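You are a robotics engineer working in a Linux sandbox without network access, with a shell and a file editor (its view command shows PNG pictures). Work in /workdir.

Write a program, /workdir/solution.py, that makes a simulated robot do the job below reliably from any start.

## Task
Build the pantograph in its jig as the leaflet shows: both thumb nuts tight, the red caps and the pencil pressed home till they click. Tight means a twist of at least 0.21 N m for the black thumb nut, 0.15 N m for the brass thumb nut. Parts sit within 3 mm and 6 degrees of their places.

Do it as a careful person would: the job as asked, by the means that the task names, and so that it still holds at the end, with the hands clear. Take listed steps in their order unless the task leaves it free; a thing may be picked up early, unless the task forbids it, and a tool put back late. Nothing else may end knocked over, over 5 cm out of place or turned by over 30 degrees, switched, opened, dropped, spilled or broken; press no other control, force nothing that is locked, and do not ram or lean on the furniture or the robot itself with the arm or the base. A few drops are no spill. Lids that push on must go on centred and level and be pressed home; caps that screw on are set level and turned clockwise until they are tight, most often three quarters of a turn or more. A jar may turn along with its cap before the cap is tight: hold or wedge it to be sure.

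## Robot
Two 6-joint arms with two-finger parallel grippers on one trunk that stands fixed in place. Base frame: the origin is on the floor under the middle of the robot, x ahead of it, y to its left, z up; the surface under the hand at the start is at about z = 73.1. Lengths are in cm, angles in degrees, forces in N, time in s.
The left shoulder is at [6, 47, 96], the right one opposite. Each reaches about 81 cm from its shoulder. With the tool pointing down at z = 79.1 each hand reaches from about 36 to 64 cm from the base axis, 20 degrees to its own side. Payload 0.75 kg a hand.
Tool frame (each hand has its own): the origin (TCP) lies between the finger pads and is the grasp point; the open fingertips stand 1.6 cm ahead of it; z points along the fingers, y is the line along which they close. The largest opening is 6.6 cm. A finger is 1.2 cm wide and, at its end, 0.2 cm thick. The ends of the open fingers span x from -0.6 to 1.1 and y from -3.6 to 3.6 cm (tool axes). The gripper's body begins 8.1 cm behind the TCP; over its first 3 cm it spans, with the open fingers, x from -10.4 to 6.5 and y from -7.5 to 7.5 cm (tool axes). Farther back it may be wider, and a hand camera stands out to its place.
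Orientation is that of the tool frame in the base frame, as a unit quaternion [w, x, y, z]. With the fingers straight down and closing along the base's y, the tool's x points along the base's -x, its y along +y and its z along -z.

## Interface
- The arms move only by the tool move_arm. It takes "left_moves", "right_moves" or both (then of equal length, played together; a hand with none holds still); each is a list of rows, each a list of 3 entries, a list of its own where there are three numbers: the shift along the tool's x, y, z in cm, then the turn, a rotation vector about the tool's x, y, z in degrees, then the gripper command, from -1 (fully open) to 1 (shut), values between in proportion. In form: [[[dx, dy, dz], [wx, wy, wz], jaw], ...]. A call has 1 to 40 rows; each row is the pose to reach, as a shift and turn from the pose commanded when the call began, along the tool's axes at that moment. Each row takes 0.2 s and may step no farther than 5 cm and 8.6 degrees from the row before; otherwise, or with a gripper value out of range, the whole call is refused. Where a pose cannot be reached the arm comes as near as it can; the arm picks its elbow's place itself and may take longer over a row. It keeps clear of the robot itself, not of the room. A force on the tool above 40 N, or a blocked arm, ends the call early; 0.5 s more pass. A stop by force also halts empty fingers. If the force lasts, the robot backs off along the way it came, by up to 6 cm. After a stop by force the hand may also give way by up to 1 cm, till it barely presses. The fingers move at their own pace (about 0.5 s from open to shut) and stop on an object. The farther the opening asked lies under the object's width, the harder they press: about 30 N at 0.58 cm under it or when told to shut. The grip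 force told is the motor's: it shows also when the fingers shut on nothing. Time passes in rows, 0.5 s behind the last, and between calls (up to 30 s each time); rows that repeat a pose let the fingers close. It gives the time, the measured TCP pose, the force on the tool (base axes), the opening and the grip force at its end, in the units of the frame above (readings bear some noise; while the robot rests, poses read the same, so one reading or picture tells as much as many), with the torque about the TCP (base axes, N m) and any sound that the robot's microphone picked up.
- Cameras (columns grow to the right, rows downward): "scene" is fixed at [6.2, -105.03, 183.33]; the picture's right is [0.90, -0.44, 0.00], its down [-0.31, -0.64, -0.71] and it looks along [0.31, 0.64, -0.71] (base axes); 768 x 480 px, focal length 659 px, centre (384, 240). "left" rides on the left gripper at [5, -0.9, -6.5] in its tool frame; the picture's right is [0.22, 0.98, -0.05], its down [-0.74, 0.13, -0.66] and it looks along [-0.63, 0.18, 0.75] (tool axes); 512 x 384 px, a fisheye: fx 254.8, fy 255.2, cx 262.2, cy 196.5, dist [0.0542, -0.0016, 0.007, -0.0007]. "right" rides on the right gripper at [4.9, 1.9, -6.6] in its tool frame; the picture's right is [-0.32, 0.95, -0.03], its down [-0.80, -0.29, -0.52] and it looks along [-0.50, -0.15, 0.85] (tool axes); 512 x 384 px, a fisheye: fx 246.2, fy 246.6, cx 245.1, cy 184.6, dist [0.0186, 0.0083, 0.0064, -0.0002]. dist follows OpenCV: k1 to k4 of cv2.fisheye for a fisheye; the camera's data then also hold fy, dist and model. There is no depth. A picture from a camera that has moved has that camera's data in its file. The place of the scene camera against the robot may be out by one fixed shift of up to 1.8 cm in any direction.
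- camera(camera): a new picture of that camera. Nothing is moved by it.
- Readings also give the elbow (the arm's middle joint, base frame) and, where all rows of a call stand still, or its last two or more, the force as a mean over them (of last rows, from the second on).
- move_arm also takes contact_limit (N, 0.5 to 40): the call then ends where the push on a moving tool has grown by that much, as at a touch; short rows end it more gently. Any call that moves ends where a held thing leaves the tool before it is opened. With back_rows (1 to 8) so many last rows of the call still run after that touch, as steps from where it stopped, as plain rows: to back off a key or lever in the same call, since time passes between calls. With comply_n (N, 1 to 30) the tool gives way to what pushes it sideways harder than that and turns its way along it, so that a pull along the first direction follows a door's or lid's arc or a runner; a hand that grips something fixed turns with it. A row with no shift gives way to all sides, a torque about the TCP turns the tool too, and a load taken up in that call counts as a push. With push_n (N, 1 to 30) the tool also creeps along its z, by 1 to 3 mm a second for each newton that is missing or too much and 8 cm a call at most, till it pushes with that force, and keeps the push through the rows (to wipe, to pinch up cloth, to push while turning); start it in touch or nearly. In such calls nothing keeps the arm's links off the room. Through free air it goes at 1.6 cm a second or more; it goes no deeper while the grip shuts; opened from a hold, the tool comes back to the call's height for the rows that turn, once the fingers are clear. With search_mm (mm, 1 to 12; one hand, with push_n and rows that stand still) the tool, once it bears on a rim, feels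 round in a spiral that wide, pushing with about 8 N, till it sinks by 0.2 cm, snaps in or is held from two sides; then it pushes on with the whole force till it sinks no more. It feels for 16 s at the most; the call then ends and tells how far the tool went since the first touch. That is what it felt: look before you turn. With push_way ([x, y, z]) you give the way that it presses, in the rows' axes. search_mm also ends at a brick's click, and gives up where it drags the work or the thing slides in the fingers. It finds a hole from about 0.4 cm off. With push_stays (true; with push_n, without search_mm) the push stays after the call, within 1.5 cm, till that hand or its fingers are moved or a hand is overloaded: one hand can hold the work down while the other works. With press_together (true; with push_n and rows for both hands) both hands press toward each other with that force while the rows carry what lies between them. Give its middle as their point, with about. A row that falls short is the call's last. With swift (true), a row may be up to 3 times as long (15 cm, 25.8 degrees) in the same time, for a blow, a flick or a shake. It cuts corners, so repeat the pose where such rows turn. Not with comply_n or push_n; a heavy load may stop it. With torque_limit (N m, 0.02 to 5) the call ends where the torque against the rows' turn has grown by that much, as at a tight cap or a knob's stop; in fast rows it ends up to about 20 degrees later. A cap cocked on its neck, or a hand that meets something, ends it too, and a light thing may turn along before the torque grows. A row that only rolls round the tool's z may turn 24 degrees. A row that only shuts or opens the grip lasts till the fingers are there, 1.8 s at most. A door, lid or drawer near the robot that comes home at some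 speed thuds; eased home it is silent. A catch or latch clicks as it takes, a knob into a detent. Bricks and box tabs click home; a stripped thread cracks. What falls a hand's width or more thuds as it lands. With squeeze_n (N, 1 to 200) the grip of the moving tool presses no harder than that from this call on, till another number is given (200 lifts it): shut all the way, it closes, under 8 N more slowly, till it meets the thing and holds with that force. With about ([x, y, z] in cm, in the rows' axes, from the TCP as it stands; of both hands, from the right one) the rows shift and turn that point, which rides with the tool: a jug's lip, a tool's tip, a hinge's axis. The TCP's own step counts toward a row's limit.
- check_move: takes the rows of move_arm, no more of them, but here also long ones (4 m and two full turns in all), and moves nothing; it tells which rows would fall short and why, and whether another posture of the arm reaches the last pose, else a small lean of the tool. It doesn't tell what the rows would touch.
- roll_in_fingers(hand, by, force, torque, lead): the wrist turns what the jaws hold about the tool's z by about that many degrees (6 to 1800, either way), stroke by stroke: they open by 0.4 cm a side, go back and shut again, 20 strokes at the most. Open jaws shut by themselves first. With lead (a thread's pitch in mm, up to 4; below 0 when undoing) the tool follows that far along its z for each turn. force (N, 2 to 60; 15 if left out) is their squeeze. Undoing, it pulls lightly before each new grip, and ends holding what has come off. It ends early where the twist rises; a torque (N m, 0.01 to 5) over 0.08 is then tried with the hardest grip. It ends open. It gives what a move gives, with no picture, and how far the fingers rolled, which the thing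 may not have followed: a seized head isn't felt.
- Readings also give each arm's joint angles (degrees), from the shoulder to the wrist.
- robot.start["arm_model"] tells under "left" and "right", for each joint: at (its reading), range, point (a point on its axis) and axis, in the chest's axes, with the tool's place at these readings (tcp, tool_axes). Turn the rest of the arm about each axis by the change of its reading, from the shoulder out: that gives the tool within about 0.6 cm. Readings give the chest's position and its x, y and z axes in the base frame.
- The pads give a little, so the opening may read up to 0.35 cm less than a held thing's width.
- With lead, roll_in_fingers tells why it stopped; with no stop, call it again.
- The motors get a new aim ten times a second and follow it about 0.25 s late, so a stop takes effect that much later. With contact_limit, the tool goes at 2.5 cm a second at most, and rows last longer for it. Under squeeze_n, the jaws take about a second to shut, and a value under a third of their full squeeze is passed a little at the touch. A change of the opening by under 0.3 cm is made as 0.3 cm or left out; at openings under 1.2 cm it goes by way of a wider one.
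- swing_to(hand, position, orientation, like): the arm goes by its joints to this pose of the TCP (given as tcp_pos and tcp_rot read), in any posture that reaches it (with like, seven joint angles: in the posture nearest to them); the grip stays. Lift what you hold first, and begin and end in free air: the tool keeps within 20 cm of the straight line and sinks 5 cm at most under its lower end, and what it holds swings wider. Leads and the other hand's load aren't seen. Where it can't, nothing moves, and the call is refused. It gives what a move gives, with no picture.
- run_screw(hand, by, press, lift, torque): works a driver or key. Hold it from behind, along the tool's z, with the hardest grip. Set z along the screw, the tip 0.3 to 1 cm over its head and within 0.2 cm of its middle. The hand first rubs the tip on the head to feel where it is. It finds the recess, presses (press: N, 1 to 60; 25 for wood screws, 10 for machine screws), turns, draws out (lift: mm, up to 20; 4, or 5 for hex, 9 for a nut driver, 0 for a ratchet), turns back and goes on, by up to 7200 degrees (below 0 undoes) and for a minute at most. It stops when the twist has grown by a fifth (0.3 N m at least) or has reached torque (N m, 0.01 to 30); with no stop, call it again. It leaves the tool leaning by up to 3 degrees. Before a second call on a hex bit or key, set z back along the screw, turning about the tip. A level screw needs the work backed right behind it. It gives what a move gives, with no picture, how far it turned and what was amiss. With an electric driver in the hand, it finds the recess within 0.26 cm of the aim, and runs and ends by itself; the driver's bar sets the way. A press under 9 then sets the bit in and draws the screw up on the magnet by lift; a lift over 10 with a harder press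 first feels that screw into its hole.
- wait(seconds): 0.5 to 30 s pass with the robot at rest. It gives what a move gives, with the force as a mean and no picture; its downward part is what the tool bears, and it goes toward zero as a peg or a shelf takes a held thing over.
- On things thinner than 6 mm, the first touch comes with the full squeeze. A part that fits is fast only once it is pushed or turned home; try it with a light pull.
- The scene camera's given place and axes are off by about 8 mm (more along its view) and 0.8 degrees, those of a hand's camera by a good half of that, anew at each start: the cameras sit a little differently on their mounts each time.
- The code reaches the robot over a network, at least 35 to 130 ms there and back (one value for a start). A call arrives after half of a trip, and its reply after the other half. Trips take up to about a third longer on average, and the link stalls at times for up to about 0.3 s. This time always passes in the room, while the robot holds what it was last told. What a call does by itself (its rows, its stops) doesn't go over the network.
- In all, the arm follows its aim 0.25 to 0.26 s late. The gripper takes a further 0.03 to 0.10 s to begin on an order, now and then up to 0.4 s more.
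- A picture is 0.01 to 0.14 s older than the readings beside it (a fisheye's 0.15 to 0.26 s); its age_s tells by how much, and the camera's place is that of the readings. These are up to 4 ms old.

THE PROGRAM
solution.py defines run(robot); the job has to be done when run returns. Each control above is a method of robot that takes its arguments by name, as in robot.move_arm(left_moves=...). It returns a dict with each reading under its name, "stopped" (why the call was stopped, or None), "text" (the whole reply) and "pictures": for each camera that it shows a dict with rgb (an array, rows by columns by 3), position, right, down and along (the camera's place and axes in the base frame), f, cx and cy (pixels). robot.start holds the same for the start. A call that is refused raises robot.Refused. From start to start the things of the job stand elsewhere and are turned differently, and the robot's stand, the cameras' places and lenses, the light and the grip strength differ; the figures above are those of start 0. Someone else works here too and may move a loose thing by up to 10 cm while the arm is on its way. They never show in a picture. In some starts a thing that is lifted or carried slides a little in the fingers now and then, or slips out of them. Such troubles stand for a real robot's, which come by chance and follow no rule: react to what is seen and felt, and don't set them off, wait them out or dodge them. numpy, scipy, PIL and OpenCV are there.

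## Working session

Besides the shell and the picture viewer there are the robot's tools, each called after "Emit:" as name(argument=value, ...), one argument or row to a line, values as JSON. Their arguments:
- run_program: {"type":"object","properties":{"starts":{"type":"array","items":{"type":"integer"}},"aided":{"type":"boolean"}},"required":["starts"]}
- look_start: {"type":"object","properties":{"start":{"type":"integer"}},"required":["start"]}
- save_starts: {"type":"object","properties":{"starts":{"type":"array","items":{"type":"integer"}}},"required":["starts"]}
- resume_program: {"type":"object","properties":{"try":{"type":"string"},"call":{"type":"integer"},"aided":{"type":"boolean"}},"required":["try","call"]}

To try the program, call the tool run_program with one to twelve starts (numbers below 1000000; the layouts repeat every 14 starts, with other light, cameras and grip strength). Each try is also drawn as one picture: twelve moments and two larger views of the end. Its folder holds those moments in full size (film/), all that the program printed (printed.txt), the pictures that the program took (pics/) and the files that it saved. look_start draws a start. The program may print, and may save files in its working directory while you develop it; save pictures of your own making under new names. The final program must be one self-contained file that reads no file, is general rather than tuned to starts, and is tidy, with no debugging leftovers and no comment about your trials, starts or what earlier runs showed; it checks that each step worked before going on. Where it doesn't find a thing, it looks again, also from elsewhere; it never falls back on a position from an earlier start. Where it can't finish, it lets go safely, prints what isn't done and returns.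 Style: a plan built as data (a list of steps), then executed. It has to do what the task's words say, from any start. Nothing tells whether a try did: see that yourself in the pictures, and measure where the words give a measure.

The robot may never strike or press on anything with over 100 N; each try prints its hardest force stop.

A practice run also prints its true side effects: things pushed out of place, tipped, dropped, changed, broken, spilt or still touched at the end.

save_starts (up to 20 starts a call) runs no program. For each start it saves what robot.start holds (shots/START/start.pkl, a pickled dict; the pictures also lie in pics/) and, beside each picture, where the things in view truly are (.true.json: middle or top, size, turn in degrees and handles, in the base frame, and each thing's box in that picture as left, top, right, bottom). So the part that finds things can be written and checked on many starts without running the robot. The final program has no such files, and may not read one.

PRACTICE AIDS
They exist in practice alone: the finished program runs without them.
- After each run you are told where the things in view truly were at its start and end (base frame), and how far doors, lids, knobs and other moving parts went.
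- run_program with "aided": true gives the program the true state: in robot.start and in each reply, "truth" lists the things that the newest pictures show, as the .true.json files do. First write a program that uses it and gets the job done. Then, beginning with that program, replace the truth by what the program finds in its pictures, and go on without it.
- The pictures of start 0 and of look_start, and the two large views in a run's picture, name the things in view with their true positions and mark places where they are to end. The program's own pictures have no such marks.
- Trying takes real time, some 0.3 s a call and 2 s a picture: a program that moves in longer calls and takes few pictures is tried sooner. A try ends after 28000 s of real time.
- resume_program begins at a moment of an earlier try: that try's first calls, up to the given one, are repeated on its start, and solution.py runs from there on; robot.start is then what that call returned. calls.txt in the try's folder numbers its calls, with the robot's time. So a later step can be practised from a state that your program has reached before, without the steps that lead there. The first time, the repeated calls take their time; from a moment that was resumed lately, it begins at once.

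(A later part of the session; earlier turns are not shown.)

```bash
cd /workdir && cat src/00_head.py src/10_geometry.py src/20_solids.py
```

```text
"""Builds the pantograph in its jig.

The jig doubles as a calibration target: a few hand-camera pictures of it give
each arm's joint offsets and camera mount.  From then on every part is found,
and followed in the fingers, by fitting the edges of a small solid model to the
pictures.  PLAN lists the leaflet's steps; each one is carried out and checked.

Lengths are in cm and joint angles in degrees; poses are 4 x 4 matrices.
"""
import itertools
from collections import namedtuple

import cv2
import numpy as np
from scipy.optimize import least_squares
from scipy.spatial import ConvexHull, cKDTree
from scipy.spatial.transform import Rotation


class Failed(Exception):
    """A step, or a part of one, did not work."""


# ---------------------------------------------------------------- geometry

X, Y, Z = np.eye(3)


def pose(place=(0, 0, 0), axes=np.eye(3)):
    place, axes = np.asarray(place, float), np.asarray(axes)
    T = np.zeros(np.broadcast_shapes(place.shape[:-1], axes.shape[:-2]) + (4, 4))
    T[..., :3, :3], T[..., :3, 3], T[..., 3, 3] = axes, place, 1
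    return T


def turn(axis, degrees):
    """The pose(s) turned about coordinate axis 0, 1 or 2."""
    a = np.radians(degrees)
    T = np.broadcast_to(np.eye(4), np.shape(a) + (4, 4)).copy()
    i, j = (axis + 1) % 3, (axis + 2) % 3
    T[..., i, i] = T[..., j, j] = np.cos(a)
    T[..., j, i], T[..., i, j] = np.sin(a), -np.sin(a)
    return T


def inv(T):
    R = np.swapaxes(T[..., :3, :3], -1, -2)
    return pose(-(R @ T[..., :3, 3:])[..., 0], R)


def apply(T, points):
    points = np.asarray(points, float)
    if points.ndim == 1:
        return T[..., :3, :3] @ points + T[..., :3, 3]
    return points @ np.swapaxes(T[..., :3, :3], -1, -2) + T[..., None, :3, 3]


def length(v):
    return np.linalg.norm(v, axis=-1)


def unit(v):
    return v / np.maximum(length(v), 1e-12)[..., None]


def nudge(T, step):
    """T shifted by step[:3] and turned about its own origin by step[3:] (radians)."""
    step = np.asarray(step, float)
    return pose(T[:3, 3] + step[:3], cv2.Rodrigues(step[3:])[0] @ T[:3, :3])


def difference(A, B):
    """The step that nudges B to A."""
    spin = Rotation.from_matrix(A[:3, :3] @ B[:3, :3].T).as_rotvec()
    return np.r_[A[:3, 3] - B[:3, 3], spin]


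def raised(T, by):
    return pose(np.multiply.outer(by, Z)) @ T


def bearing(v):
    return np.degrees(np.arctan2(v[..., 1], v[..., 0]))


def tilt(T):
    return np.degrees(np.arccos(np.clip(T[..., 2, 2], -1, 1)))


def wrap(angle, period=360):
    return (angle + period / 2) % period - period / 2


# -------------------------------------------------------------- kinematics

SHOULDER = {"left": np.array([6, 47, 96.]), "right": np.array([6, -47, 96.])}
JOINT_SIGN = {"left": np.array([-1, 1, 1, -1, 1, -1.]), "right": np.ones(6)}
JOINT_AXIS = (2, 1, 1, 2, 1, 2)
LINKS = pose([(0, 0, 0), (6, 0, 30), (0, 0, 20), (0, 0, 10), (0, 0, 7), (0, 0, 12.96)])
UPPER_ARM, FOREARM, HAND = np.hypot(6, 30), 30., 19.96
CRANK = np.degrees(np.arctan2(6, 30))
LOWEST = np.array([-175, -85, 2, -175, -105, -175.])
HIGHEST = np.array([175, 70, 178, 175, 126, 175.])


def links(side, q):
    """The frames at the far ends of the six links; the last is the tool's."""
    T, frames = pose(SHOULDER[side]), []
    for j, axis in enumerate(JOINT_AXIS):
        T = T @ turn(axis, q[..., j]) @ LINKS[j]
        frames.append(T)
    return frames


def forward(side, q):
    return links(side, np.asarray(q, float))[-1]


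def jacobian(side, q, point=None):
    """The step (see nudge) of a point that rides on the tool, per degree of each joint."""
    frames = links(side, q)
    point = frames[-1][:3, 3] if point is None else point
    axes = np.array([T[:3, axis] for T, axis in zip(frames, JOINT_AXIS)])
    hubs = np.array([SHOULDER[side]] + [T[:3, 3] for T in frames[:-1]])
    return np.radians(np.c_[np.cross(axes, point - hubs), axes].T)


def inverse(side, T):
    """Joint angles for the tool pose(s), elbow up; NaN where the arm is too short."""
    wrist = T[..., :3, 3] - HAND * T[..., :3, 2] - SHOULDER[side]
    span = length(wrist)
    with np.errstate(invalid="ignore"):
        at_shoulder = np.arccos((UPPER_ARM**2 + span**2 - FOREARM**2) / (2 * UPPER_ARM * span))
        at_elbow = np.arccos((UPPER_ARM**2 + FOREARM**2 - span**2) / (2 * UPPER_ARM * FOREARM))
    q0 = bearing(wrist)
    q1 = np.degrees(np.arccos(wrist[..., 2] / span) - at_shoulder) - CRANK
    q2 = 180 - np.degrees(at_elbow) + CRANK
    rest = turn(1, -q1 - q2) @ turn(2, -q0) @ T
    q3 = wrap(bearing(rest[..., :3, 2]), 180)
    rest = turn(2, -q3) @ rest
    q4 = np.degrees(np.arctan2(rest[..., 0, 2], rest[..., 2, 2]))
    q5 = np.degrees(np.arctan2(rest[..., 1, 0], rest[..., 1, 1]))
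    return np.stack([q0, q1, q2, q3, q4, q5], -1)


def read_joints(side, reply):
    """The joint readings, made finer by the reading of the tool's pose."""
    q = np.delete(reply[side + "_joint angles"], 2) * JOINT_SIGN[side]
    axes = Rotation.from_quat(np.roll(reply[side + "_tcp_rot"], -1)).as_matrix()
    gap = difference(pose(reply[side + "_tcp_pos"], axes), forward(side, q))
    weight = np.repeat([1 / .008, 1 / .0006], 3)
    J = jacobian(side, q) * weight[:, None]
    return q + np.linalg.solve(J.T @ J + np.eye(6) / .03**2, J.T @ (gap * weight))


# ------------------------------------------------------------------ solids

# Middle and spread of log(R/G), log(B/G) and log(G), taking the table as white.
COLOURS = {
    "table": ((0, 0, -.05), (.04, .04, .25)),
    "plate": ((-.30, -.07, -.8), (.08, .09, .45)),
    "board": ((-.165, .125, -1), (.05, .06, .5)),
    "wood": ((.14, -.2, -1.4), (.11, .1, .55)),
    "pale wood": ((.16, -.31, -.4), (.06, .1, .35)),
    "red wood": ((.43, -.17, -1.1), (.12, .11, .4)),
    "tube": ((.3, -.4, -.95), (.09, .12, .4)),
    "grey": ((-.06, .075, -.85), (.05, .055, .45)),
    "steel": ((-.02, .03, -.45), (.06, .06, .5)),
    "white": ((0, 0, -.25), (.045, .045, .45)),
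    "black": ((-.035, .04, -1.75), (.07, .08, .4)),
    "brass": ((.2, -1, -.6), (.12, .35, .7)),
    "red": ((1.4, .05, -1.6), (.45, .35, .8)),
    "green": ((-.8, -.44, -.75), (.22, .18, .4)),
}
TINTS = np.array(list(COLOURS.values()))


def box(x, y, z):
    """The corners of a box; a single number stands for a span of minus to plus that."""
    spans = [s if np.ndim(s) else (-s, s) for s in (x, y, z)]
    return np.array(list(itertools.product(*spans)), float)


def ring(radius, z, at=(0, 0), sides=20):
    a = (np.arange(sides) + .5) * 2 * np.pi / sides
    radius = radius * 2 / (1 + np.cos(np.pi / sides))
    return np.c_[at[0] + radius * np.cos(a), at[1] + radius * np.sin(a), np.full(sides, z)]


def lathe(*profile, at=(0, 0), sides=20):
    """The corners of a turned piece with a convex profile of (radius, z) pairs."""
    return np.vstack([ring(radius, z, at, sides) for radius, z in profile])


def oblong(x, y, z):
    return np.array([(x, y, z), (-x, y, z), (-x, -y, z), (x, -y, z)])


class Solid:
    """A union of convex pieces, with points along its edges to match with pictures.

    pieces are (colour, corners); holes are (colour, rim), anticlockwise seen from outside.
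    """

    def __init__(self, pieces, holes=(), scale=1.):
        self.planes, self.balls, edges, volumes = [], [], [], []
        names = list(COLOURS)
        for colour, corners in pieces:
            corners = corners * scale
            hull = ConvexHull(corners)
            normals, middle = hull.equations[:, :3], corners.mean(0)
            self.planes.append(np.unique(hull.equations.round(5), axis=0))
            self.balls.append((middle, length(corners - middle).max()))
            volumes.append(hull.volume)
            for (face, k), other in np.ndenumerate(hull.neighbors):
                if other > face and normals[face] @ normals[other] < .9999:
                    a, b = corners[np.delete(hull.simplices[face], k)]
                    edges.append((a, b, normals[face], normals[other], names.index(colour), False))
        for colour, rim in holes:
            up = unit(np.cross(rim[1] - rim[0], rim[2] - rim[1]))
            for a, b in zip(rim * scale, np.roll(rim, -1, 0) * scale):
                edges.append((a, b, up, unit(np.cross(up, b - a)), names.index(colour), True))
        a, b, first, second, colour, rim = map(np.array, zip(*edges))
        counts = np.maximum(1, np.round(length(b - a) / .2)).astype(int)
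        i = np.repeat(np.arange(len(edges)), counts)
        self.steps = ((b - a) / counts[:, None])[i]
        self.points = a[i] + self.steps * np.concatenate([np.arange(n) + .5 for n in counts])[:, None]
        self.sides, self.tints, self.rim = np.stack([first[i], second[i]]), TINTS[colour[i]], rim[i]
        self.sharp = (first * second).sum(1)[i] < .72
        self.rank = np.arange(len(i)) * .618034 % 1
        self.corners = np.vstack([corners for _, corners in pieces]) * scale
        self.low, self.high = self.corners.min(0), self.corners.max(0)
        self.middle, self.radius = (self.low + self.high) / 2, length(self.high - self.low) / 2
        self.balance = np.average([middle for middle, _ in self.balls], 0, volumes)
        cloud = np.vstack([self.corners, self.points])
        self.cloud = cloud[np.unique(np.round(cloud / .45), axis=0, return_index=True)[1]]
        inner = np.random.default_rng(0).uniform(self.low, self.high, (1500, 3))
        depth = np.array([(inner @ p[:, :3].T + p[:, 3]).max(1) for p in self.planes])
        deep = np.flatnonzero(depth.min(0) < -.1)[:20]
        self.inner = inner[deep]
        self.inner_tints = TINTS[[names.index(pieces[k][0]) for k in depth.argmin(0)[deep]]]

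    def facing(self, eye):
        """Which edge points show as an outline or a crease from the eye."""
        first, second = ((eye - self.points) * self.sides).sum(-1) > 0
        return np.flatnonzero(np.where(self.rim, first, (first ^ second) | (first & self.sharp)))

    def hides(self, eye, points, grow=-.01):
        """Whether the solid stands between the eye and each of the points."""
        hidden, rays = np.zeros(len(points), bool), points - eye
        squares = (rays * rays).sum(1)
        for planes, (middle, radius) in zip(self.planes, self.balls):
            nearest = eye + rays * np.clip(rays @ (middle - eye) / squares, 0, 1)[:, None]
            i = np.flatnonzero(~hidden & (length(nearest - middle) < radius + 2 * abs(grow)))
            slope = planes[:, :3] @ rays[i].T + 1e-12
            t = (grow - planes[:, :3] @ eye - planes[:, 3])[:, None] / slope
            enter = np.where(slope < 0, t, 0).max(0, initial=0)
            hidden[i] = enter < np.where(slope > 0, t, 1).min(0, initial=1)
        return hidden

    def distance(self, points, far=3.):
        """How far the points are outside the solid, up to `far`; never too much."""
        flat = points.reshape(-1, 3)
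        gaps, squares = np.full(len(flat), far), np.einsum("ij,ij->i", flat, flat)
        for planes, (middle, radius) in zip(self.planes, self.balls):
            i = np.flatnonzero(squares - 2 * flat @ middle < (radius + far)**2 - middle @ middle)
            gaps[i] = np.minimum(gaps[i], (planes[:, :3] @ flat[i].T + planes[:, 3:]).max(0))
        return gaps.reshape(points.shape[:-1])


# One finger in the tool's frame, with y counted outwards from its pad.
FINGER = Solid([("black", np.vstack([box((-.13, .8), (0, .2), (1.5, 1.58)),
                                     box((-1.3, 2), (.5, 2.2), (-4.1, -4)),
                                     box((-2.2, 2.05), (.7, 2.6), (-8.1, -6))])),
                ("black", np.vstack([box((1, 2), (.53, 2.5), (-6, -4)),
                                     box((1, 2.7), (.58, 2.55), (-5.5, -4.5))]))])
PALM = Solid([("black", box(2.3, 7.5, (-10.3, -7.3))),
              ("black", box((-4, 2), 2.2, (-20, -8.3))),
              ("black", box((2, 6.5), 2.9, (-9.6, -7))),
              ("black", np.array([(x, y, z) for y in (-2.2, 2.2) for x, z in (
                  (-10.4, -9.6), (-11.5, -11.8), (-7.8, -14), (-4, -13), (-4, -11.5))]))])
LOWER_ARM = Solid([("black", box(3, 4, (-30, 2)))])
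PLATFORM = Solid([("black", box((10, 19.5), 65, (70, 84)))])


# The jig's frame has its origin on the plate under the tracer and x towards the apex.
# Sizes are those of a kit whose long bars measure 30 cm; each kit's scale is measured.
PITCH = 14.03
STATIONS = {"tracer": (0, 0), "anchor": (0, 18.036), "left": (10.748, 9.018),
            "apex": (21.496, 0), "right": (10.748, -9.018), "pencil": (0, -18.036)}
PLATE, BOARD, RAIL, BAR, DECK = .84, .64, 1.45, .615, 1.42


def make_jig(scale):
    outline = [(-3.61, -21.08), (2.11, -21.08), (24.51, -3.12), (24.51, 3.12), (3.1, 22.17),
               (-3.61, 22.17)]
    frame = np.append(STATIONS["anchor"], 0)
    rest = apply(pose((2.79, -15.68, 0)) @ turn(2, 40), box(.715, 1.335, (0, 2.09)))
    pivots = [STATIONS[name] for name in ("left", "apex", "right")]
    fittings = [box(1.39, 1.39, (0, 1.195)), box(2.335, 2.95, (0, .62)) + frame, rest]
    fittings += [lathe((1.395, 0), (1.395, .845), at=at) for at in pivots]
    rims = [oblong(.78, .78, 1.195), oblong(1.73, 2.36, .62) + frame]
    rims += [ring(.752, .845, at) for at in pivots]
    plate = np.array([(x, y, z) for x, y in outline for z in (-PLATE, 0)])
    return Solid([("plate", plate)] + [("wood", piece) for piece in fittings],
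                 [("wood", rim) for rim in rims], scale)


# A place to hold a part: the point between the pads, the width there, the bearings of the tool's x
# in the part's frame, and how far the fingertips may reach past the point, with the cost of each depth.
Hold = namedtuple("Hold", "point width bearings depths")
PITCHES = np.r_[-180:-30:15, -30:70:5, 70:110:10, 120:180:15]
FINGERTIP = np.array([.3, 0, 1.58])
ROUND = 24


class Part(Solid):
    """A solid that is handled: its symmetry about z, the ways it can lie, and its grasps."""

    def __init__(self, pieces, holes, symmetry, holds, scale):
        super().__init__(pieces, holes, scale)
        self.symmetry, self.spins = symmetry, turn(2, np.arange(symmetry) * 360 / symmetry)
        self.stances = self.find_stances()
        if holds:
            self.find_grasps(holds, scale)

    def find_grasps(self, holds, scale):
        """Tool poses in the part's frame at which the shut fingers touch it only where they should."""
        point, width, angle, depth, pitch, cost = map(np.array, zip(*(
            (hold.point, hold.width * scale, angle, depth, pitch, cost) for hold in holds
            for angle in hold.bearings for depth, cost in hold.depths.items() for pitch in PITCHES)))
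        grasps = (pose(point * scale) @ turn(2, angle) @ turn(1, 180 - pitch)
                  @ pose(np.outer(depth * scale, Z) - FINGERTIP))
        finger = grasps @ pose(np.outer(width / 2 + .15, Y))
        fits = FINGER.distance(apply(inv(finger), self.cloud)).min(1) > .1
        fits &= self.distance(apply(finger, FINGER.corners)).min(1) > .1
        self.grasps, self.widths, self.costs = grasps[fits], width[fits], cost[fits]

    def find_stances(self):
        """Its poses at rest on the level z = 0, the upright one first."""
        downs, stances = [-Z], [np.eye(4)]
        planes = np.unique(ConvexHull(self.corners).equations.round(4), axis=0)
        for down, level in zip(planes[:, :3], planes[:, 3]):
            height = -(down @ self.balance + level)
            face = self.corners[self.corners @ down + level > -.005]
            stands = (planes @ np.append(self.balance + height * down, 1)).max() < .002
            known = (apply(self.spins, down) @ np.array(downs).T).max() > .98
            if stands and not known and length(np.ptp(face, axis=0)) > .6 * height:
                T = turn(1, np.degrees(np.arccos(-down[2]))) @ turn(2, -bearing(down))
                stances.append(pose(-apply(T, self.middle) * (1, 1, 0) - level * Z) @ T)
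                downs.append(down)
        return stances

    def headings(self, stance, step):
        """The stance, turned about the vertical in all ways that differ."""
        period = 360 / self.symmetry if abs(stance[2, 2]) > .999 else 360
        return turn(2, np.arange(0, 1 if period < 20 else period, step)) @ stance


def bar(colour, half, holes, offsets):
    ends = [lathe((.985, 0), (.985, BAR), at=(x, 0), sides=18) for x in (-half, half)]
    rims = [(colour, ring(radius, BAR, (x, 0))) for x, radius in holes]
    holds = [Hold((x, 0, BAR / 2), 1.97, (0, 180), {depth: cost + abs(x) / 2})
             for x in offsets for depth, cost in ((.55, 0), (.12, 1.5), (-.12, 3))]
    return [(colour, np.vstack(ends))], rims, 2 if half < PITCH else 1, holds


def nut(colour, radius, hub, bore):
    return ([(colour, lathe((radius, .48), (radius, 1.56))), (colour, lathe((hub, 0), (hub, .48)))],
            [(colour, ring(bore, 1.56)), (colour, ring(bore, 0)[::-1])],
            ROUND, [axial(1.02, 2 * radius, {.55: 0, .25: 1.5})])


def axial(z, width, depths, bearings=(0,)):
    return Hold((0, 0, z), width, bearings, depths)


# The parts that stand upright only in their stands, and how high they sit in them.
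POINTED = {"pencil": .48, "tracer pin": .05}


def make_parts(scale):
    """The parts, each with its origin under its middle as it stands upright."""
    inner = [(x, .355) for x in (-PITCH / 3, 0, PITCH / 3)]
    plank, rims, _, holds = bar("pale wood", PITCH, inner + [(-PITCH, .355)], range(-6, 10, 3))
    shapes = {
        "anchor block": ([("grey", box(2.275, 1.66, (0, 1.4))),
                          ("steel", lathe((.355, 1.4), (.355, 2.92), (.25, 3.04)))], [], 2,
                         [axial(2.5, .71, {.65: 1, .3: 2}, range(0, 180, 30)),
                          axial(1.3, 3.32, {.45: 0}), axial(1.3, 4.55, {.45: .5}, (90,))]),
        "tracer pin": ([("brass", box(.725, .725, (.6, 1.4))), ("brass", lathe((.05, 0), (.26, .6))),
                        ("brass", lathe((.265, 1.4), (.265, 3.4), (.17, 3.51)))], [], 4,
                       [axial(2.7, .53, {.9: 0, .4: 1.5}, range(0, 90, 15))]),
        "pivot pin": ([("white", lathe((.72, 0), (.72, 1.36))),
                       ("white", lathe((.3, 1.36), (.3, 3.48), (.15, 3.675)))], [], ROUND,
                      [axial(2.6, .6, {.9: 0, .4: 1.5}), axial(3.2, .6, {.4: 2.5, .2: 5})]),
        "anchor bar": bar("pale wood", PITCH, inner + [(-PITCH, .45), (PITCH, .355)], range(-6, 7, 3)),
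        "short bar": bar("red wood", PITCH / 2, [(-PITCH / 2, .365), (PITCH / 2, .365)], (-3, 0, 3)),
        "pencil bar": (plank + [("brass", lathe((.78, BAR), (.78, 2.07), at=(PITCH, 0)))],
                       rims + [("brass", ring(.415, 2.07, (PITCH, 0)))], 1, holds),
        "red cap": ([("red", lathe((.82, 0), (.82, 1.28), (.66, 1.46)))], [("red", ring(.33, 0)[::-1])],
                    ROUND, [axial(.95, 1.64, {.6: 0}), axial(.7, 1.64, {.4: 1}),
                            axial(1.15, 1.64, {.2: 3, 0: 7, -.2: 12})]),
        "brass thumb nut": nut("brass", 1.27, .6, .315),
        "black thumb nut": nut("black", 1.62, .75, .415),
        "pencil": ([("green", lathe((.365, 1.), (.365, 8.77))), ("green", lathe((.66, 4.1), (.66, 5.55))),
                    ("pale wood", lathe((.04, 0), (.36, 1.)))], [], ROUND,
                   [axial(6.7, .73, {.9: 0}), axial(4.9, 1.32, {.35: 2})]),
        "pencil stand": ([("tube", lathe((.76, 0), (.76, 4.6)))], [], ROUND, []),
        "tracer stand": ([("wood", box(1.395, 1.395, (0, 1.17)))], [], 4, []),
    }
    return {name: Part(*shape, scale) for name, shape in shapes.items()}
```

```bash
cd /workdir && cat src/30_vision.py src/40_arm.py
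```

```text
# ------------------------------------------------------------------ vision

WOBBLE = np.repeat([.04, .0015], 3)      # how far a calibrated camera may be from its reckoned pose
Edges = namedtuple("Edges", "points normals tints crowded")


class Thing:
    """Something on the table: its solid, where it is believed to be, and how surely."""

    def __init__(self, name, solid, T):
        self.name, self.solid, self.T = name, solid, T
        self.slack = np.zeros((6, 6))    # maps six unit errors to a step (see nudge)
        self.match = 0.                  # the share of its edges that the last pictures showed
        self.seen = 0                    # how many edge points were in view there
        self.built, self.setbacks = False, 0

    @property
    def middle(self):
        return apply(self.T, self.solid.middle)

    def hides(self, eye, points, grow=-.01):
        back = inv(self.T)
        return self.solid.hides(apply(back, eye), apply(back, points), grow)


def likeness(tint, wanted):
    """From 0 to 1, how well measured tints agree with (middle, spread) pairs."""
    wanted = np.asarray(wanted)
    return 1 / (1 + ((((tint - wanted[..., 0, :]) / wanted[..., 1, :])**2).sum(-1) / 5)**2)


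class View:
    """One fisheye picture with the pose of its camera."""

    def __init__(self, picture, T):
        self.focal = np.array([picture["f"], picture["fy"]])
        self.centre = np.array([picture["cx"], picture["cy"]])
        self.bend = np.append(np.array(picture["dist"])[::-1], 1)
        self.T = self.reckoned = T
        self.slack = WOBBLE
        self.image = cv2.GaussianBlur(np.float32(picture["rgb"]), (0, 0), .7)
        self.size = np.array(self.image.shape[1::-1])
        self.slopes = [cv2.Sobel(self.image, -1, d, 1 - d, scale=1 / 8) for d in (1, 0)]
        self.noise = max(.25, float(np.median(length(self.slopes[0][::3, ::3]))))
        self.grid = np.stack(np.meshgrid(*(np.arange(1.5, n, 4) for n in self.size)), -1)
        self.rays = self.unproject(self.grid).reshape(-1, 3)
        self.free = np.ones(self.image.shape[:2], bool)
        self.cover(self.rays[:, 2] < np.cos(1.05))
        self.tint, self.odd, self.ridges = None, None, {}

    def balance(self, white):
        red, green, blue = np.moveaxis(np.log((self.image + 4) / np.float32(white + 4)), -1, 0)
        self.tint = cv2.GaussianBlur(np.dstack([red - green, blue - green, green]), (0, 0), .7)
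        ground = cv2.resize(cv2.medianBlur(np.uint8(self.image[::4, ::4]), 31), tuple(self.size))
        contrast = length(np.log((self.image + 4) / (np.float32(ground) + 4)))
        self.odd = .2 + .8 * np.minimum(contrast / .25, 1)**2

    def cover(self, rays):
        """Leaves out the pixels round the given ones of self.rays."""
        mask = np.uint8(rays).reshape(self.grid.shape[:2]) * 255
        self.free &= cv2.resize(mask, tuple(self.size)) == 0

    def project(self, points, T=np.eye(4)):
        """The pixels of points that are given in the frame(s) T."""
        p = apply(inv(self.T) @ T, points)
        radius = np.hypot(p[..., 0], p[..., 1]) + 1e-9
        angle = np.arctan2(radius, p[..., 2])
        spread = angle * np.polyval(self.bend, np.minimum(angle * angle, 2.)) / radius
        return self.centre + self.focal * p[..., :2] * spread[..., None]

    def unproject(self, pixels):
        flat = (pixels - self.centre) / self.focal
        angles = np.linspace(0, 1.4, 200)
        angle = np.interp(length(flat), angles * np.polyval(self.bend, angles**2), angles)[..., None]
        return np.concatenate([unit(flat) * np.sin(angle), np.cos(angle)], -1)

    def on_level(self, z, rays=None):
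        """Where rays, in the camera's frame, meet the level z."""
        ways = (self.rays if rays is None else rays) @ self.T[:3, :3].T
        return self.T[:3, 3] + ways * ((z - self.T[2, 3]) / np.minimum(ways[:, 2], -.02))[:, None]

    def index(self, pixels):
        """Rows and columns of the pixels, and whether each shows anything of use."""
        whole = np.rint(pixels).astype(int)
        inside = ((whole >= 3) & (whole < self.size - 3)).all(-1)
        at = whole[..., 1] * inside, whole[..., 0] * inside
        return at, inside & self.free[at]

    def edges(self, solid, T, others=(), spacing=2.5):
        """The solid's edge points that should show, with their outward normals in the picture."""
        eye = apply(inv(T), self.T[:3, 3])
        i = solid.facing(eye)
        pixels = self.project(solid.points[i], T)
        along = self.project(solid.points[i] + solid.steps[i] / 100, T) - pixels
        keep = self.index(pixels)[1]
        keep[keep] = ~solid.hides(eye, solid.points[i[keep]])
        for other in others:
            keep[keep] = ~other.hides(self.T[:3, 3], apply(T, solid.points[i[keep]]))
        i, pixels, along = i[keep], pixels[keep], along[keep]
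        normals = unit(along[:, ::-1] * (1, -1))
        outward = solid.sides[1, i] + solid.sides[0, i] * ~solid.rim[i, None]
        outward = self.project(solid.points[i] + outward / 100, T) - pixels
        normals *= np.where((normals * outward).sum(1) < 0, -1, 1)[:, None]
        a, b = cKDTree(pixels).query_pairs(4.5, output_type="ndarray").T
        gap = np.abs(((pixels[a] - pixels[b]) * normals[a]).sum(1))
        twins = (gap > .7) & (gap < 3.4) & (np.abs((normals[a] * normals[b]).sum(1)) > .96)
        crowded = np.isin(np.arange(len(i)), np.r_[a[twins], b[twins]])
        keep = solid.rank[i] < 100 * length(along) / spacing
        return Edges(solid.points[i[keep]], normals[keep], solid.tints[i[keep]], crowded[keep])

    def offsets(self, pixels, edges, spread):
        """How far along their normals the picture's edges lie from the pixels, and how surely."""
        steps = np.arange(-int(2.5 * spread) - 4, int(2.5 * spread) + 3)
        lines = np.float32(pixels[:, None] + edges.normals[:, None] * steps[:, None])
        gx, gy, tint = (cv2.remap(m, lines, None, cv2.INTER_LINEAR) for m in self.slopes + [self.tint])
        nx, ny = edges.normals.T[..., None, None]
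        slope, askew = length(gx * nx + gy * ny) / self.noise, length(gx * ny - gy * nx) / self.noise
        before, peak, after = slope[:, 2:-2], slope[:, 3:-1], slope[:, 4:]
        found = (peak > before) & (peak >= after) & (peak > 2.2) & (askew[:, 3:-1] < .45 * peak + 1)
        found &= self.index(lines[:, 3:-1])[1]
        offset = steps[3:-1] + found * .5 * (before - after) / np.minimum(before - 2 * peak + after, -1e-6)
        weight = found * peak / (peak + 6) * np.exp(-.5 * (offset / spread)**2)
        weight *= .1 + .9 * likeness(tint[:, 1:-3], edges.tints[:, None])
        total = weight.sum(1)
        return (weight * offset).sum(1) / (total + 1e-12), total / (total + .06)

    def ridge(self, width):
        """For eight directions, how clearly an edge runs within `width` of each pixel."""
        if width not in self.ridges:
            gx, gy = self.slopes
            xx, xy, yy = (np.einsum("ijk,ijk->ij", a, b) for a, b in ((gx, gx), (gx, gy), (gy, gy)))
            maps = []
            for angle in np.arange(8) * np.pi / 4:
                swing = (xx - yy) / 2 * np.float32(np.cos(angle)) + xy * np.float32(np.sin(angle))
                excess = np.sqrt(np.abs((xx + yy) / 2 + swing)) - np.sqrt(np.abs((xx + yy) / 2 - swing))
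                excess = np.maximum(cv2.blur(excess, (3, 3)) / self.noise - .5, 0)
                excess = cv2.dilate(excess / (excess + 4), np.ones((2 * width + 1,) * 2))
                maps.append(cv2.GaussianBlur(excess, (0, 0), .3 + .7 * width))
            self.ridges[width] = np.array(maps)
        return self.ridges[width]


def colour_score(views, solid, poses):
    """For each pose, how far the solid's inside shows its colours."""
    good, count = 0, 4
    for view in views:
        at, shown = view.index(view.project(solid.inner, poses))
        good = good + (likeness(view.tint[at], solid.inner_tints) * view.odd[at] * shown).sum(-1)
        count = count + shown.sum(-1)
    return good / count


def edge_score(views, solid, poses, width, others=()):
    """For each of several like poses, how far the solid's edges lie on the pictures' edges."""
    good, count = np.zeros(len(poses)), 6
    for view in views:
        edges = view.edges(solid, poses[0], others)
        some = slice(None, None, len(edges.points) // 50 + 1)
        direction = np.rint(bearing(edges.normals[some]) / 22.5).astype(int) % 8
        at, shown = view.index(view.project(edges.points[some], poses))
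        good += np.where(shown, view.ridge(width)[(direction,) + at], .2).sum(-1)
        count += len(direction)
    return good / count


def grope(views, thing, others=()):
    """The pose within the thing's slack that suits the pictures best, to a pixel or two."""
    random, best = np.random.default_rng(1), np.zeros((1, 6))
    for spread, width in ((1.2, 2), (.5, 2), (.25, 0), (.12, 0)):
        tries = np.vstack([best, best[random.integers(len(best), size=600)]
                           + random.normal(size=(600, 6)) * spread])
        steps = tries @ thing.slack.T
        poses = pose(thing.T[:3, 3] + steps[:, :3],
                     Rotation.from_rotvec(steps[:, 3:]).as_matrix() @ thing.T[:3, :3])
        score = edge_score(views, thing.solid, poses, width, others) - .003 * (tries**2).sum(1)
        best = tries[np.argsort(-score - .4 * colour_score(views, thing.solid, poses))[:12]]
    return nudge(thing.T, thing.slack @ best[0])


def fit(views, loose, fixed, starts=None, spreads=(2, 1.4, 1, .8)):
    """Moves the cameras and the loose things, within their slack, onto the pictures' edges.

    Returns the information matrix of the steps, the loose things' first.
    """
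    movers, things = list(loose) + list(views), list(loose) + list(fixed)
    beliefs = [thing.T for thing in loose] + [view.reckoned for view in views]
    firmness = [np.linalg.inv(t.slack @ t.slack.T + np.diag(WOBBLE / 10)**2) for t in loose]
    firmness += [np.diag(view.slack**-2.) for view in views]
    for thing, T in zip(loose, starts or ()):
        thing.T = T
    for round_, spread in enumerate(spreads):
        H, pull = np.zeros((6 * len(movers),) * 2), np.zeros(6 * len(movers))
        for k, (mover, belief, firm) in enumerate(zip(movers, beliefs, firmness)):
            H[6 * k:6 * k + 6, 6 * k:6 * k + 6] = firm
            pull[6 * k:6 * k + 6] = firm @ difference(belief, mover.T)
        if round_ % 2 == 0:
            shown = {(view, thing): view.edges(thing.solid, thing.T, [t for t in things if t is not thing])
                     for view in views for thing in things if thing in loose or thing.name == "jig"}
        weights = {thing: [] for _, thing in shown}
        for (view, thing), edges in shown.items():
            if not len(edges.points):
                continue
            points = apply(thing.T, edges.points)
            pixels = view.project(points)
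            slope = np.stack([((view.project(points + d / 1e3) - pixels) * edges.normals).sum(1)
                              for d in (X, Y, Z)], 1) * 1e3
            offset, weight = view.offsets(pixels, edges, spread)
            weights[thing].extend(weight)
            weight = weight * np.where(edges.crowded, .15, 1) / spread**2
            A = np.zeros((len(points), len(movers), 6))
            for mover, sign in ((view, -1), (thing, 1)):
                if mover in movers:
                    A[:, movers.index(mover)] = sign * np.c_[slope, np.cross(points - mover.T[:3, 3], slope)]
            A = A.reshape(len(points), -1)
            H += A.T @ (A * weight[:, None])
            pull += A.T @ (weight * offset)
        for mover, step in zip(movers, np.linalg.solve(H, pull).reshape(-1, 6)):
            mover.T = nudge(mover.T, step)
    for thing, weight in weights.items():
        thing.seen, thing.match = len(weight), sum(weight) / (len(weight) + 2)
    return H


def blobs(view, colour):
    """The patches of a colour, largest first, as masks over view.rays."""
    at, shown = view.index(view.grid)
    mask = np.uint8(shown & (likeness(view.tint[at], COLOURS[colour]) > .5))
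    _, labels, stats, _ = cv2.connectedComponentsWithStats(mask, connectivity=4)
    return [labels.ravel() == 1 + k for k in np.argsort(-stats[1:, 4]) if stats[1 + k, 4] > 15]


def rough_jig(view, jig, guesses, slack):
    """The jig's pose, to some millimetres, from where the picture is green and where white."""
    patches = blobs(view, "plate")
    if not patches:
        return None
    at, shown = view.index(view.grid)
    bare = shown & (likeness(view.tint[at], COLOURS["table"]) > .3)
    green = patches[0].reshape(bare.shape)
    near = [cv2.dilate(np.uint8(mask), np.ones((5, 5))) > 0 for mask in (bare, green)]
    sparse = np.arange(bare.size).reshape(bare.shape) % 37 == 0
    inside, outside = (view.rays[(mask & (by | sparse)).ravel()] for mask, by in zip((green, bare), near))
    rays, sign = np.vstack([inside, outside]), np.repeat([1, -1], [len(inside), len(outside)])
    walls = jig.planes[0][np.abs(jig.planes[0][:, 2]) < .5]

    def misfit(step, guess):
        camera = inv(nudge(guess, step * slack)) @ view.T
        ways = rays @ camera[:3, :3].T
        reach = camera[2, 3] / np.maximum(-ways[:, 2], .05)
        beyond = ((camera[:3, 3] + ways * reach[:, None]) @ walls[:, :3].T + walls[:, 3]).max(1)
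        return np.r_[np.maximum(0, sign * beyond / reach * 200 + 3), 3 * step]

    fits = [(least_squares(misfit, np.zeros(6), args=(guess,), loss="soft_l1", f_scale=3,
                           max_nfev=40), guess) for guess in guesses]
    best, guess = min(fits, key=lambda pair: pair[0].cost)
    return nudge(guess, best.x * slack)


# -------------------------------------------------------------------- arms

OPEN = 6.6
PARKED = np.array([0, -25, 115, 0, 75, 0.])
DROOP = np.array([0, 0, .3, 0, .12, 0])          # reading less aim, in the middle of the friction
FRICTION = np.array([.13, 0, .35, .08, .08, .08])


def solve(side, q, T, grip=np.eye(4), locked=False):
    """Joint angles near q that bring `grip`, a frame on the tool, as near as can be to T.

    With `locked` the shoulder keeps still, and the tool pitches as it must to make up for that.
    """
    start, q = q, np.array(q, float)
    hinge = turn(2, q[0])[:3, 1] * locked
    weight = np.eye(6)
    weight[3:, 3:] = 6 * np.eye(3) - 5.2 * np.outer(hinge, hinge)
    drag = np.array([.003, 30 if locked else .003, .003, .015, .003, .003])**2
    for _ in range(8):
        now = forward(side, q) @ grip
        J, gap = weight @ jacobian(side, q, now[:3, 3]), weight @ difference(T, now)
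        step = np.linalg.solve(J.T @ J + np.diag(drag + .004 * length(gap[:3])),
                               J.T @ gap + drag * (start - q))
        q += step
        if np.abs(step).max() < .01:
            break
    return q


class Arm:
    """One arm.  Joint angles are the true ones, that is, readings plus calibrated offsets."""

    def __init__(self, robot, side):
        self.robot, self.side = robot, side
        self.offsets = np.zeros(6)
        self.base = np.eye(4)            # from the arm's own frame to the common one
        self.sag = {-1: 3.4, 1: .3}      # the shoulder's lag when it lifts and when it lowers
        self.trim = np.zeros(6)
        self.opening = OPEN
        self.held, self.grip = None, np.eye(4)
        self.note(robot.start)
        self.aim, self.adrift = self.reading, True
        picture = robot.start["pictures"][side]
        axes = Rotation.from_matrix(np.array([picture[k] for k in ("right", "down", "along")]).T)
        self.mount = inv(self.tool) @ pose(picture["position"], axes.as_matrix())
        self.white = None

    def note(self, reply):
        self.reply, self.reading = reply, read_joints(self.side, reply)
        self.width = reply[self.side + "_grip_width"]
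        if self.held:
            self.held.T = self.tool @ self.grip

    @property
    def q(self):
        return self.reading + self.offsets

    @property
    def tool(self):
        return self.tool_at(self.q)

    def tool_at(self, q):
        return self.base @ forward(self.side, q)

    def joints_for(self, T):
        return inverse(self.side, inv(self.base) @ T)

    def near(self, q, T, **how):
        return solve(self.side, q, inv(self.base) @ T, **how)

    def reaches(self, q):
        readings = q - self.offsets
        return ((readings > LOWEST + 3) & (readings < HIGHEST - (3, 0, 3, 3, 3, 3))).all(-1)

    def bodies(self, q, width):
        """The solids of the arm's far end, fingers first, with their poses at the joint angles."""
        frames = links(self.side, q)
        tool = self.base @ frames[5]
        jaws = [pose(sign * Y * width / 2, np.diag([1, sign, 1])) for sign in (1, -1)]
        return [(FINGER, tool @ jaw) for jaw in jaws] + [(PALM, tool), (LOWER_ARM, self.base @ frames[3])]

    def climb(self, q, height):
        """Joint angles from q on that take the tool straight up."""
        T, path, count = self.tool_at(q), [q], int(np.ceil(height / 2))
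        for k in range(count):
            path.append(self.near(path[-1], raised(T, height * ((k + 1) / count)**1.3)))
        return path

    def load(self, q):
        """The weight's moment about the shoulder; about 1 at the jig."""
        frames = links(self.side, q)
        out = [length(frames[k][..., :2, 3] - SHOULDER[self.side][:2]) for k in (1, 3, 5)]
        return np.maximum(.3, (.45 * out[0] + .41 * out[1] + .14 * out[2]) / 43.5)

    def swing(self, aim):
        """Aims at joint readings outright, which also tells exactly what the command is."""
        T = forward(self.side, aim)
        self.note(self.robot.swing_to(
            hand=self.side, position=T[:3, 3].tolist(),
            orientation=np.roll(Rotation.from_matrix(T[:3, :3]).as_quat(), 1).tolist(),
            like=np.insert(aim * JOINT_SIGN[self.side], 2, 0).tolist()))
        self.aim, self.adrift = aim, False

    def play(self, aims, **options):
        """Sends joint aims as rows; returns False if the robot stopped the call."""
        rows = [self.aim]
        for aim in np.clip(aims, LOWEST, HIGHEST - .05):
            step = difference(forward(self.side, aim), forward(self.side, rows[-1]))
            count = int(max(length(step[:3]) / 4.5, length(step[3:]) / .135)) + 1
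            rows.extend(np.linspace(rows[-1], aim, count + 1)[1:])
        for first in range(1, len(rows), 40):
            batch = np.array(rows[first:first + 40])
            steps = inv(forward(self.side, self.aim)) @ forward(self.side, batch)
            spins = Rotation.from_matrix(steps[:, :3, :3]).as_rotvec(degrees=True)
            jaw = float(np.clip(1 - 2 * self.opening / OPEN, -1, 1))
            moves = [[step[:3, 3].tolist(), spin.tolist(), jaw] for step, spin in zip(steps, spins)]
            self.note(self.robot.move_arm(**{self.side + "_moves": moves}, **options))
            self.aim = batch[-1]
            if self.reply["stopped"] or "measured one" in self.reply["text"]:
                self.aim, self.adrift = self.reading, True
                return False
        return True

    def follow(self, path, rest=0, learn=True, **options):
        """Moves along joint angles, one to a row, aiming past them by the joints' friction."""
        path = np.array([self.q, *path])
        moves = np.diff(path, axis=0)
        ways, way = [], np.zeros(6)
        for move in [moves[0], *moves]:
            way = np.clip(way + move / (.5 * FRICTION + .02), -1, 1)
            ways.append(way)
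        ways, load = np.array(ways), self.load(path)
        lag = DROOP - FRICTION * ways
        lag[:, 1] = load * np.interp(ways[:, 1], (-1, 1), (self.sag[-1], self.sag[1]))
        aims = path - self.offsets - lag + self.trim
        if abs(aims[0, 1] - self.aim[1]) < .5 or len(path) == 2:
            aims = aims[1:]
        done = self.play([*aims] + [aims[-1]] * rest, **options)
        if done and learn and abs(way[1]) == 1 and abs(path[-1, 1] - path[max(0, len(path) - 5), 1]) > 1:
            sag = (self.reading[1] - self.aim[1]) / load[-1]
            self.sag[way[1]] += np.clip(.3 * (sag - self.sag[way[1]]), -.3, .3)
        return done

    def glide(self, q, rest=0):
        self.trim[:] = 0
        return self.follow(between(self.q, q), rest)

    def creep(self, T, grip, pace=.4, **options):
        """Takes `grip` straight to T while its friction holds the shoulder; returns the aimed angles."""
        start, path = self.tool @ grip, [self.q]
        gap = difference(T, start)
        count = int(max(length(gap[:3]) / pace, length(gap[3:]) / .1)) + 1
        for k in range(count):
            path.append(self.near(path[-1], nudge(start, gap * (k + 1) / count), grip=grip, locked=True))
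        self.follow(path[1:], **options)
        return path[-1]

    def settle(self, T, grip, across, upright=.12, tries=6, points=np.zeros((1, 3))):
        """Creeps through free air till the points of `grip` are that near to their places."""
        for _ in range(tries):
            miss = self.creep(T, grip) - self.q
            self.trim += np.clip(.35 * miss, -.15, .15) * (1, 0, 1, 1, 1, 1)
            gaps = apply(self.tool @ grip, points) - apply(T, points)
            if length(gaps[:, :2]).max() < across and abs(gaps[:, 2].mean()) < upright:
                return True
        return False

    def fingers(self, opening, **options):
        self.opening = opening
        self.play([self.aim] * 2, **options)


def between(a, b):
    """Joint angles from after a up to b, in steps that make an easy pace."""
    span = np.abs(b - a)
    count = int(max(span[:3].max() / 3, span[3:5].max() / 6, span[5] / 7.5)) + 1
    return np.linspace(a, b, count + 1)[1:]
```

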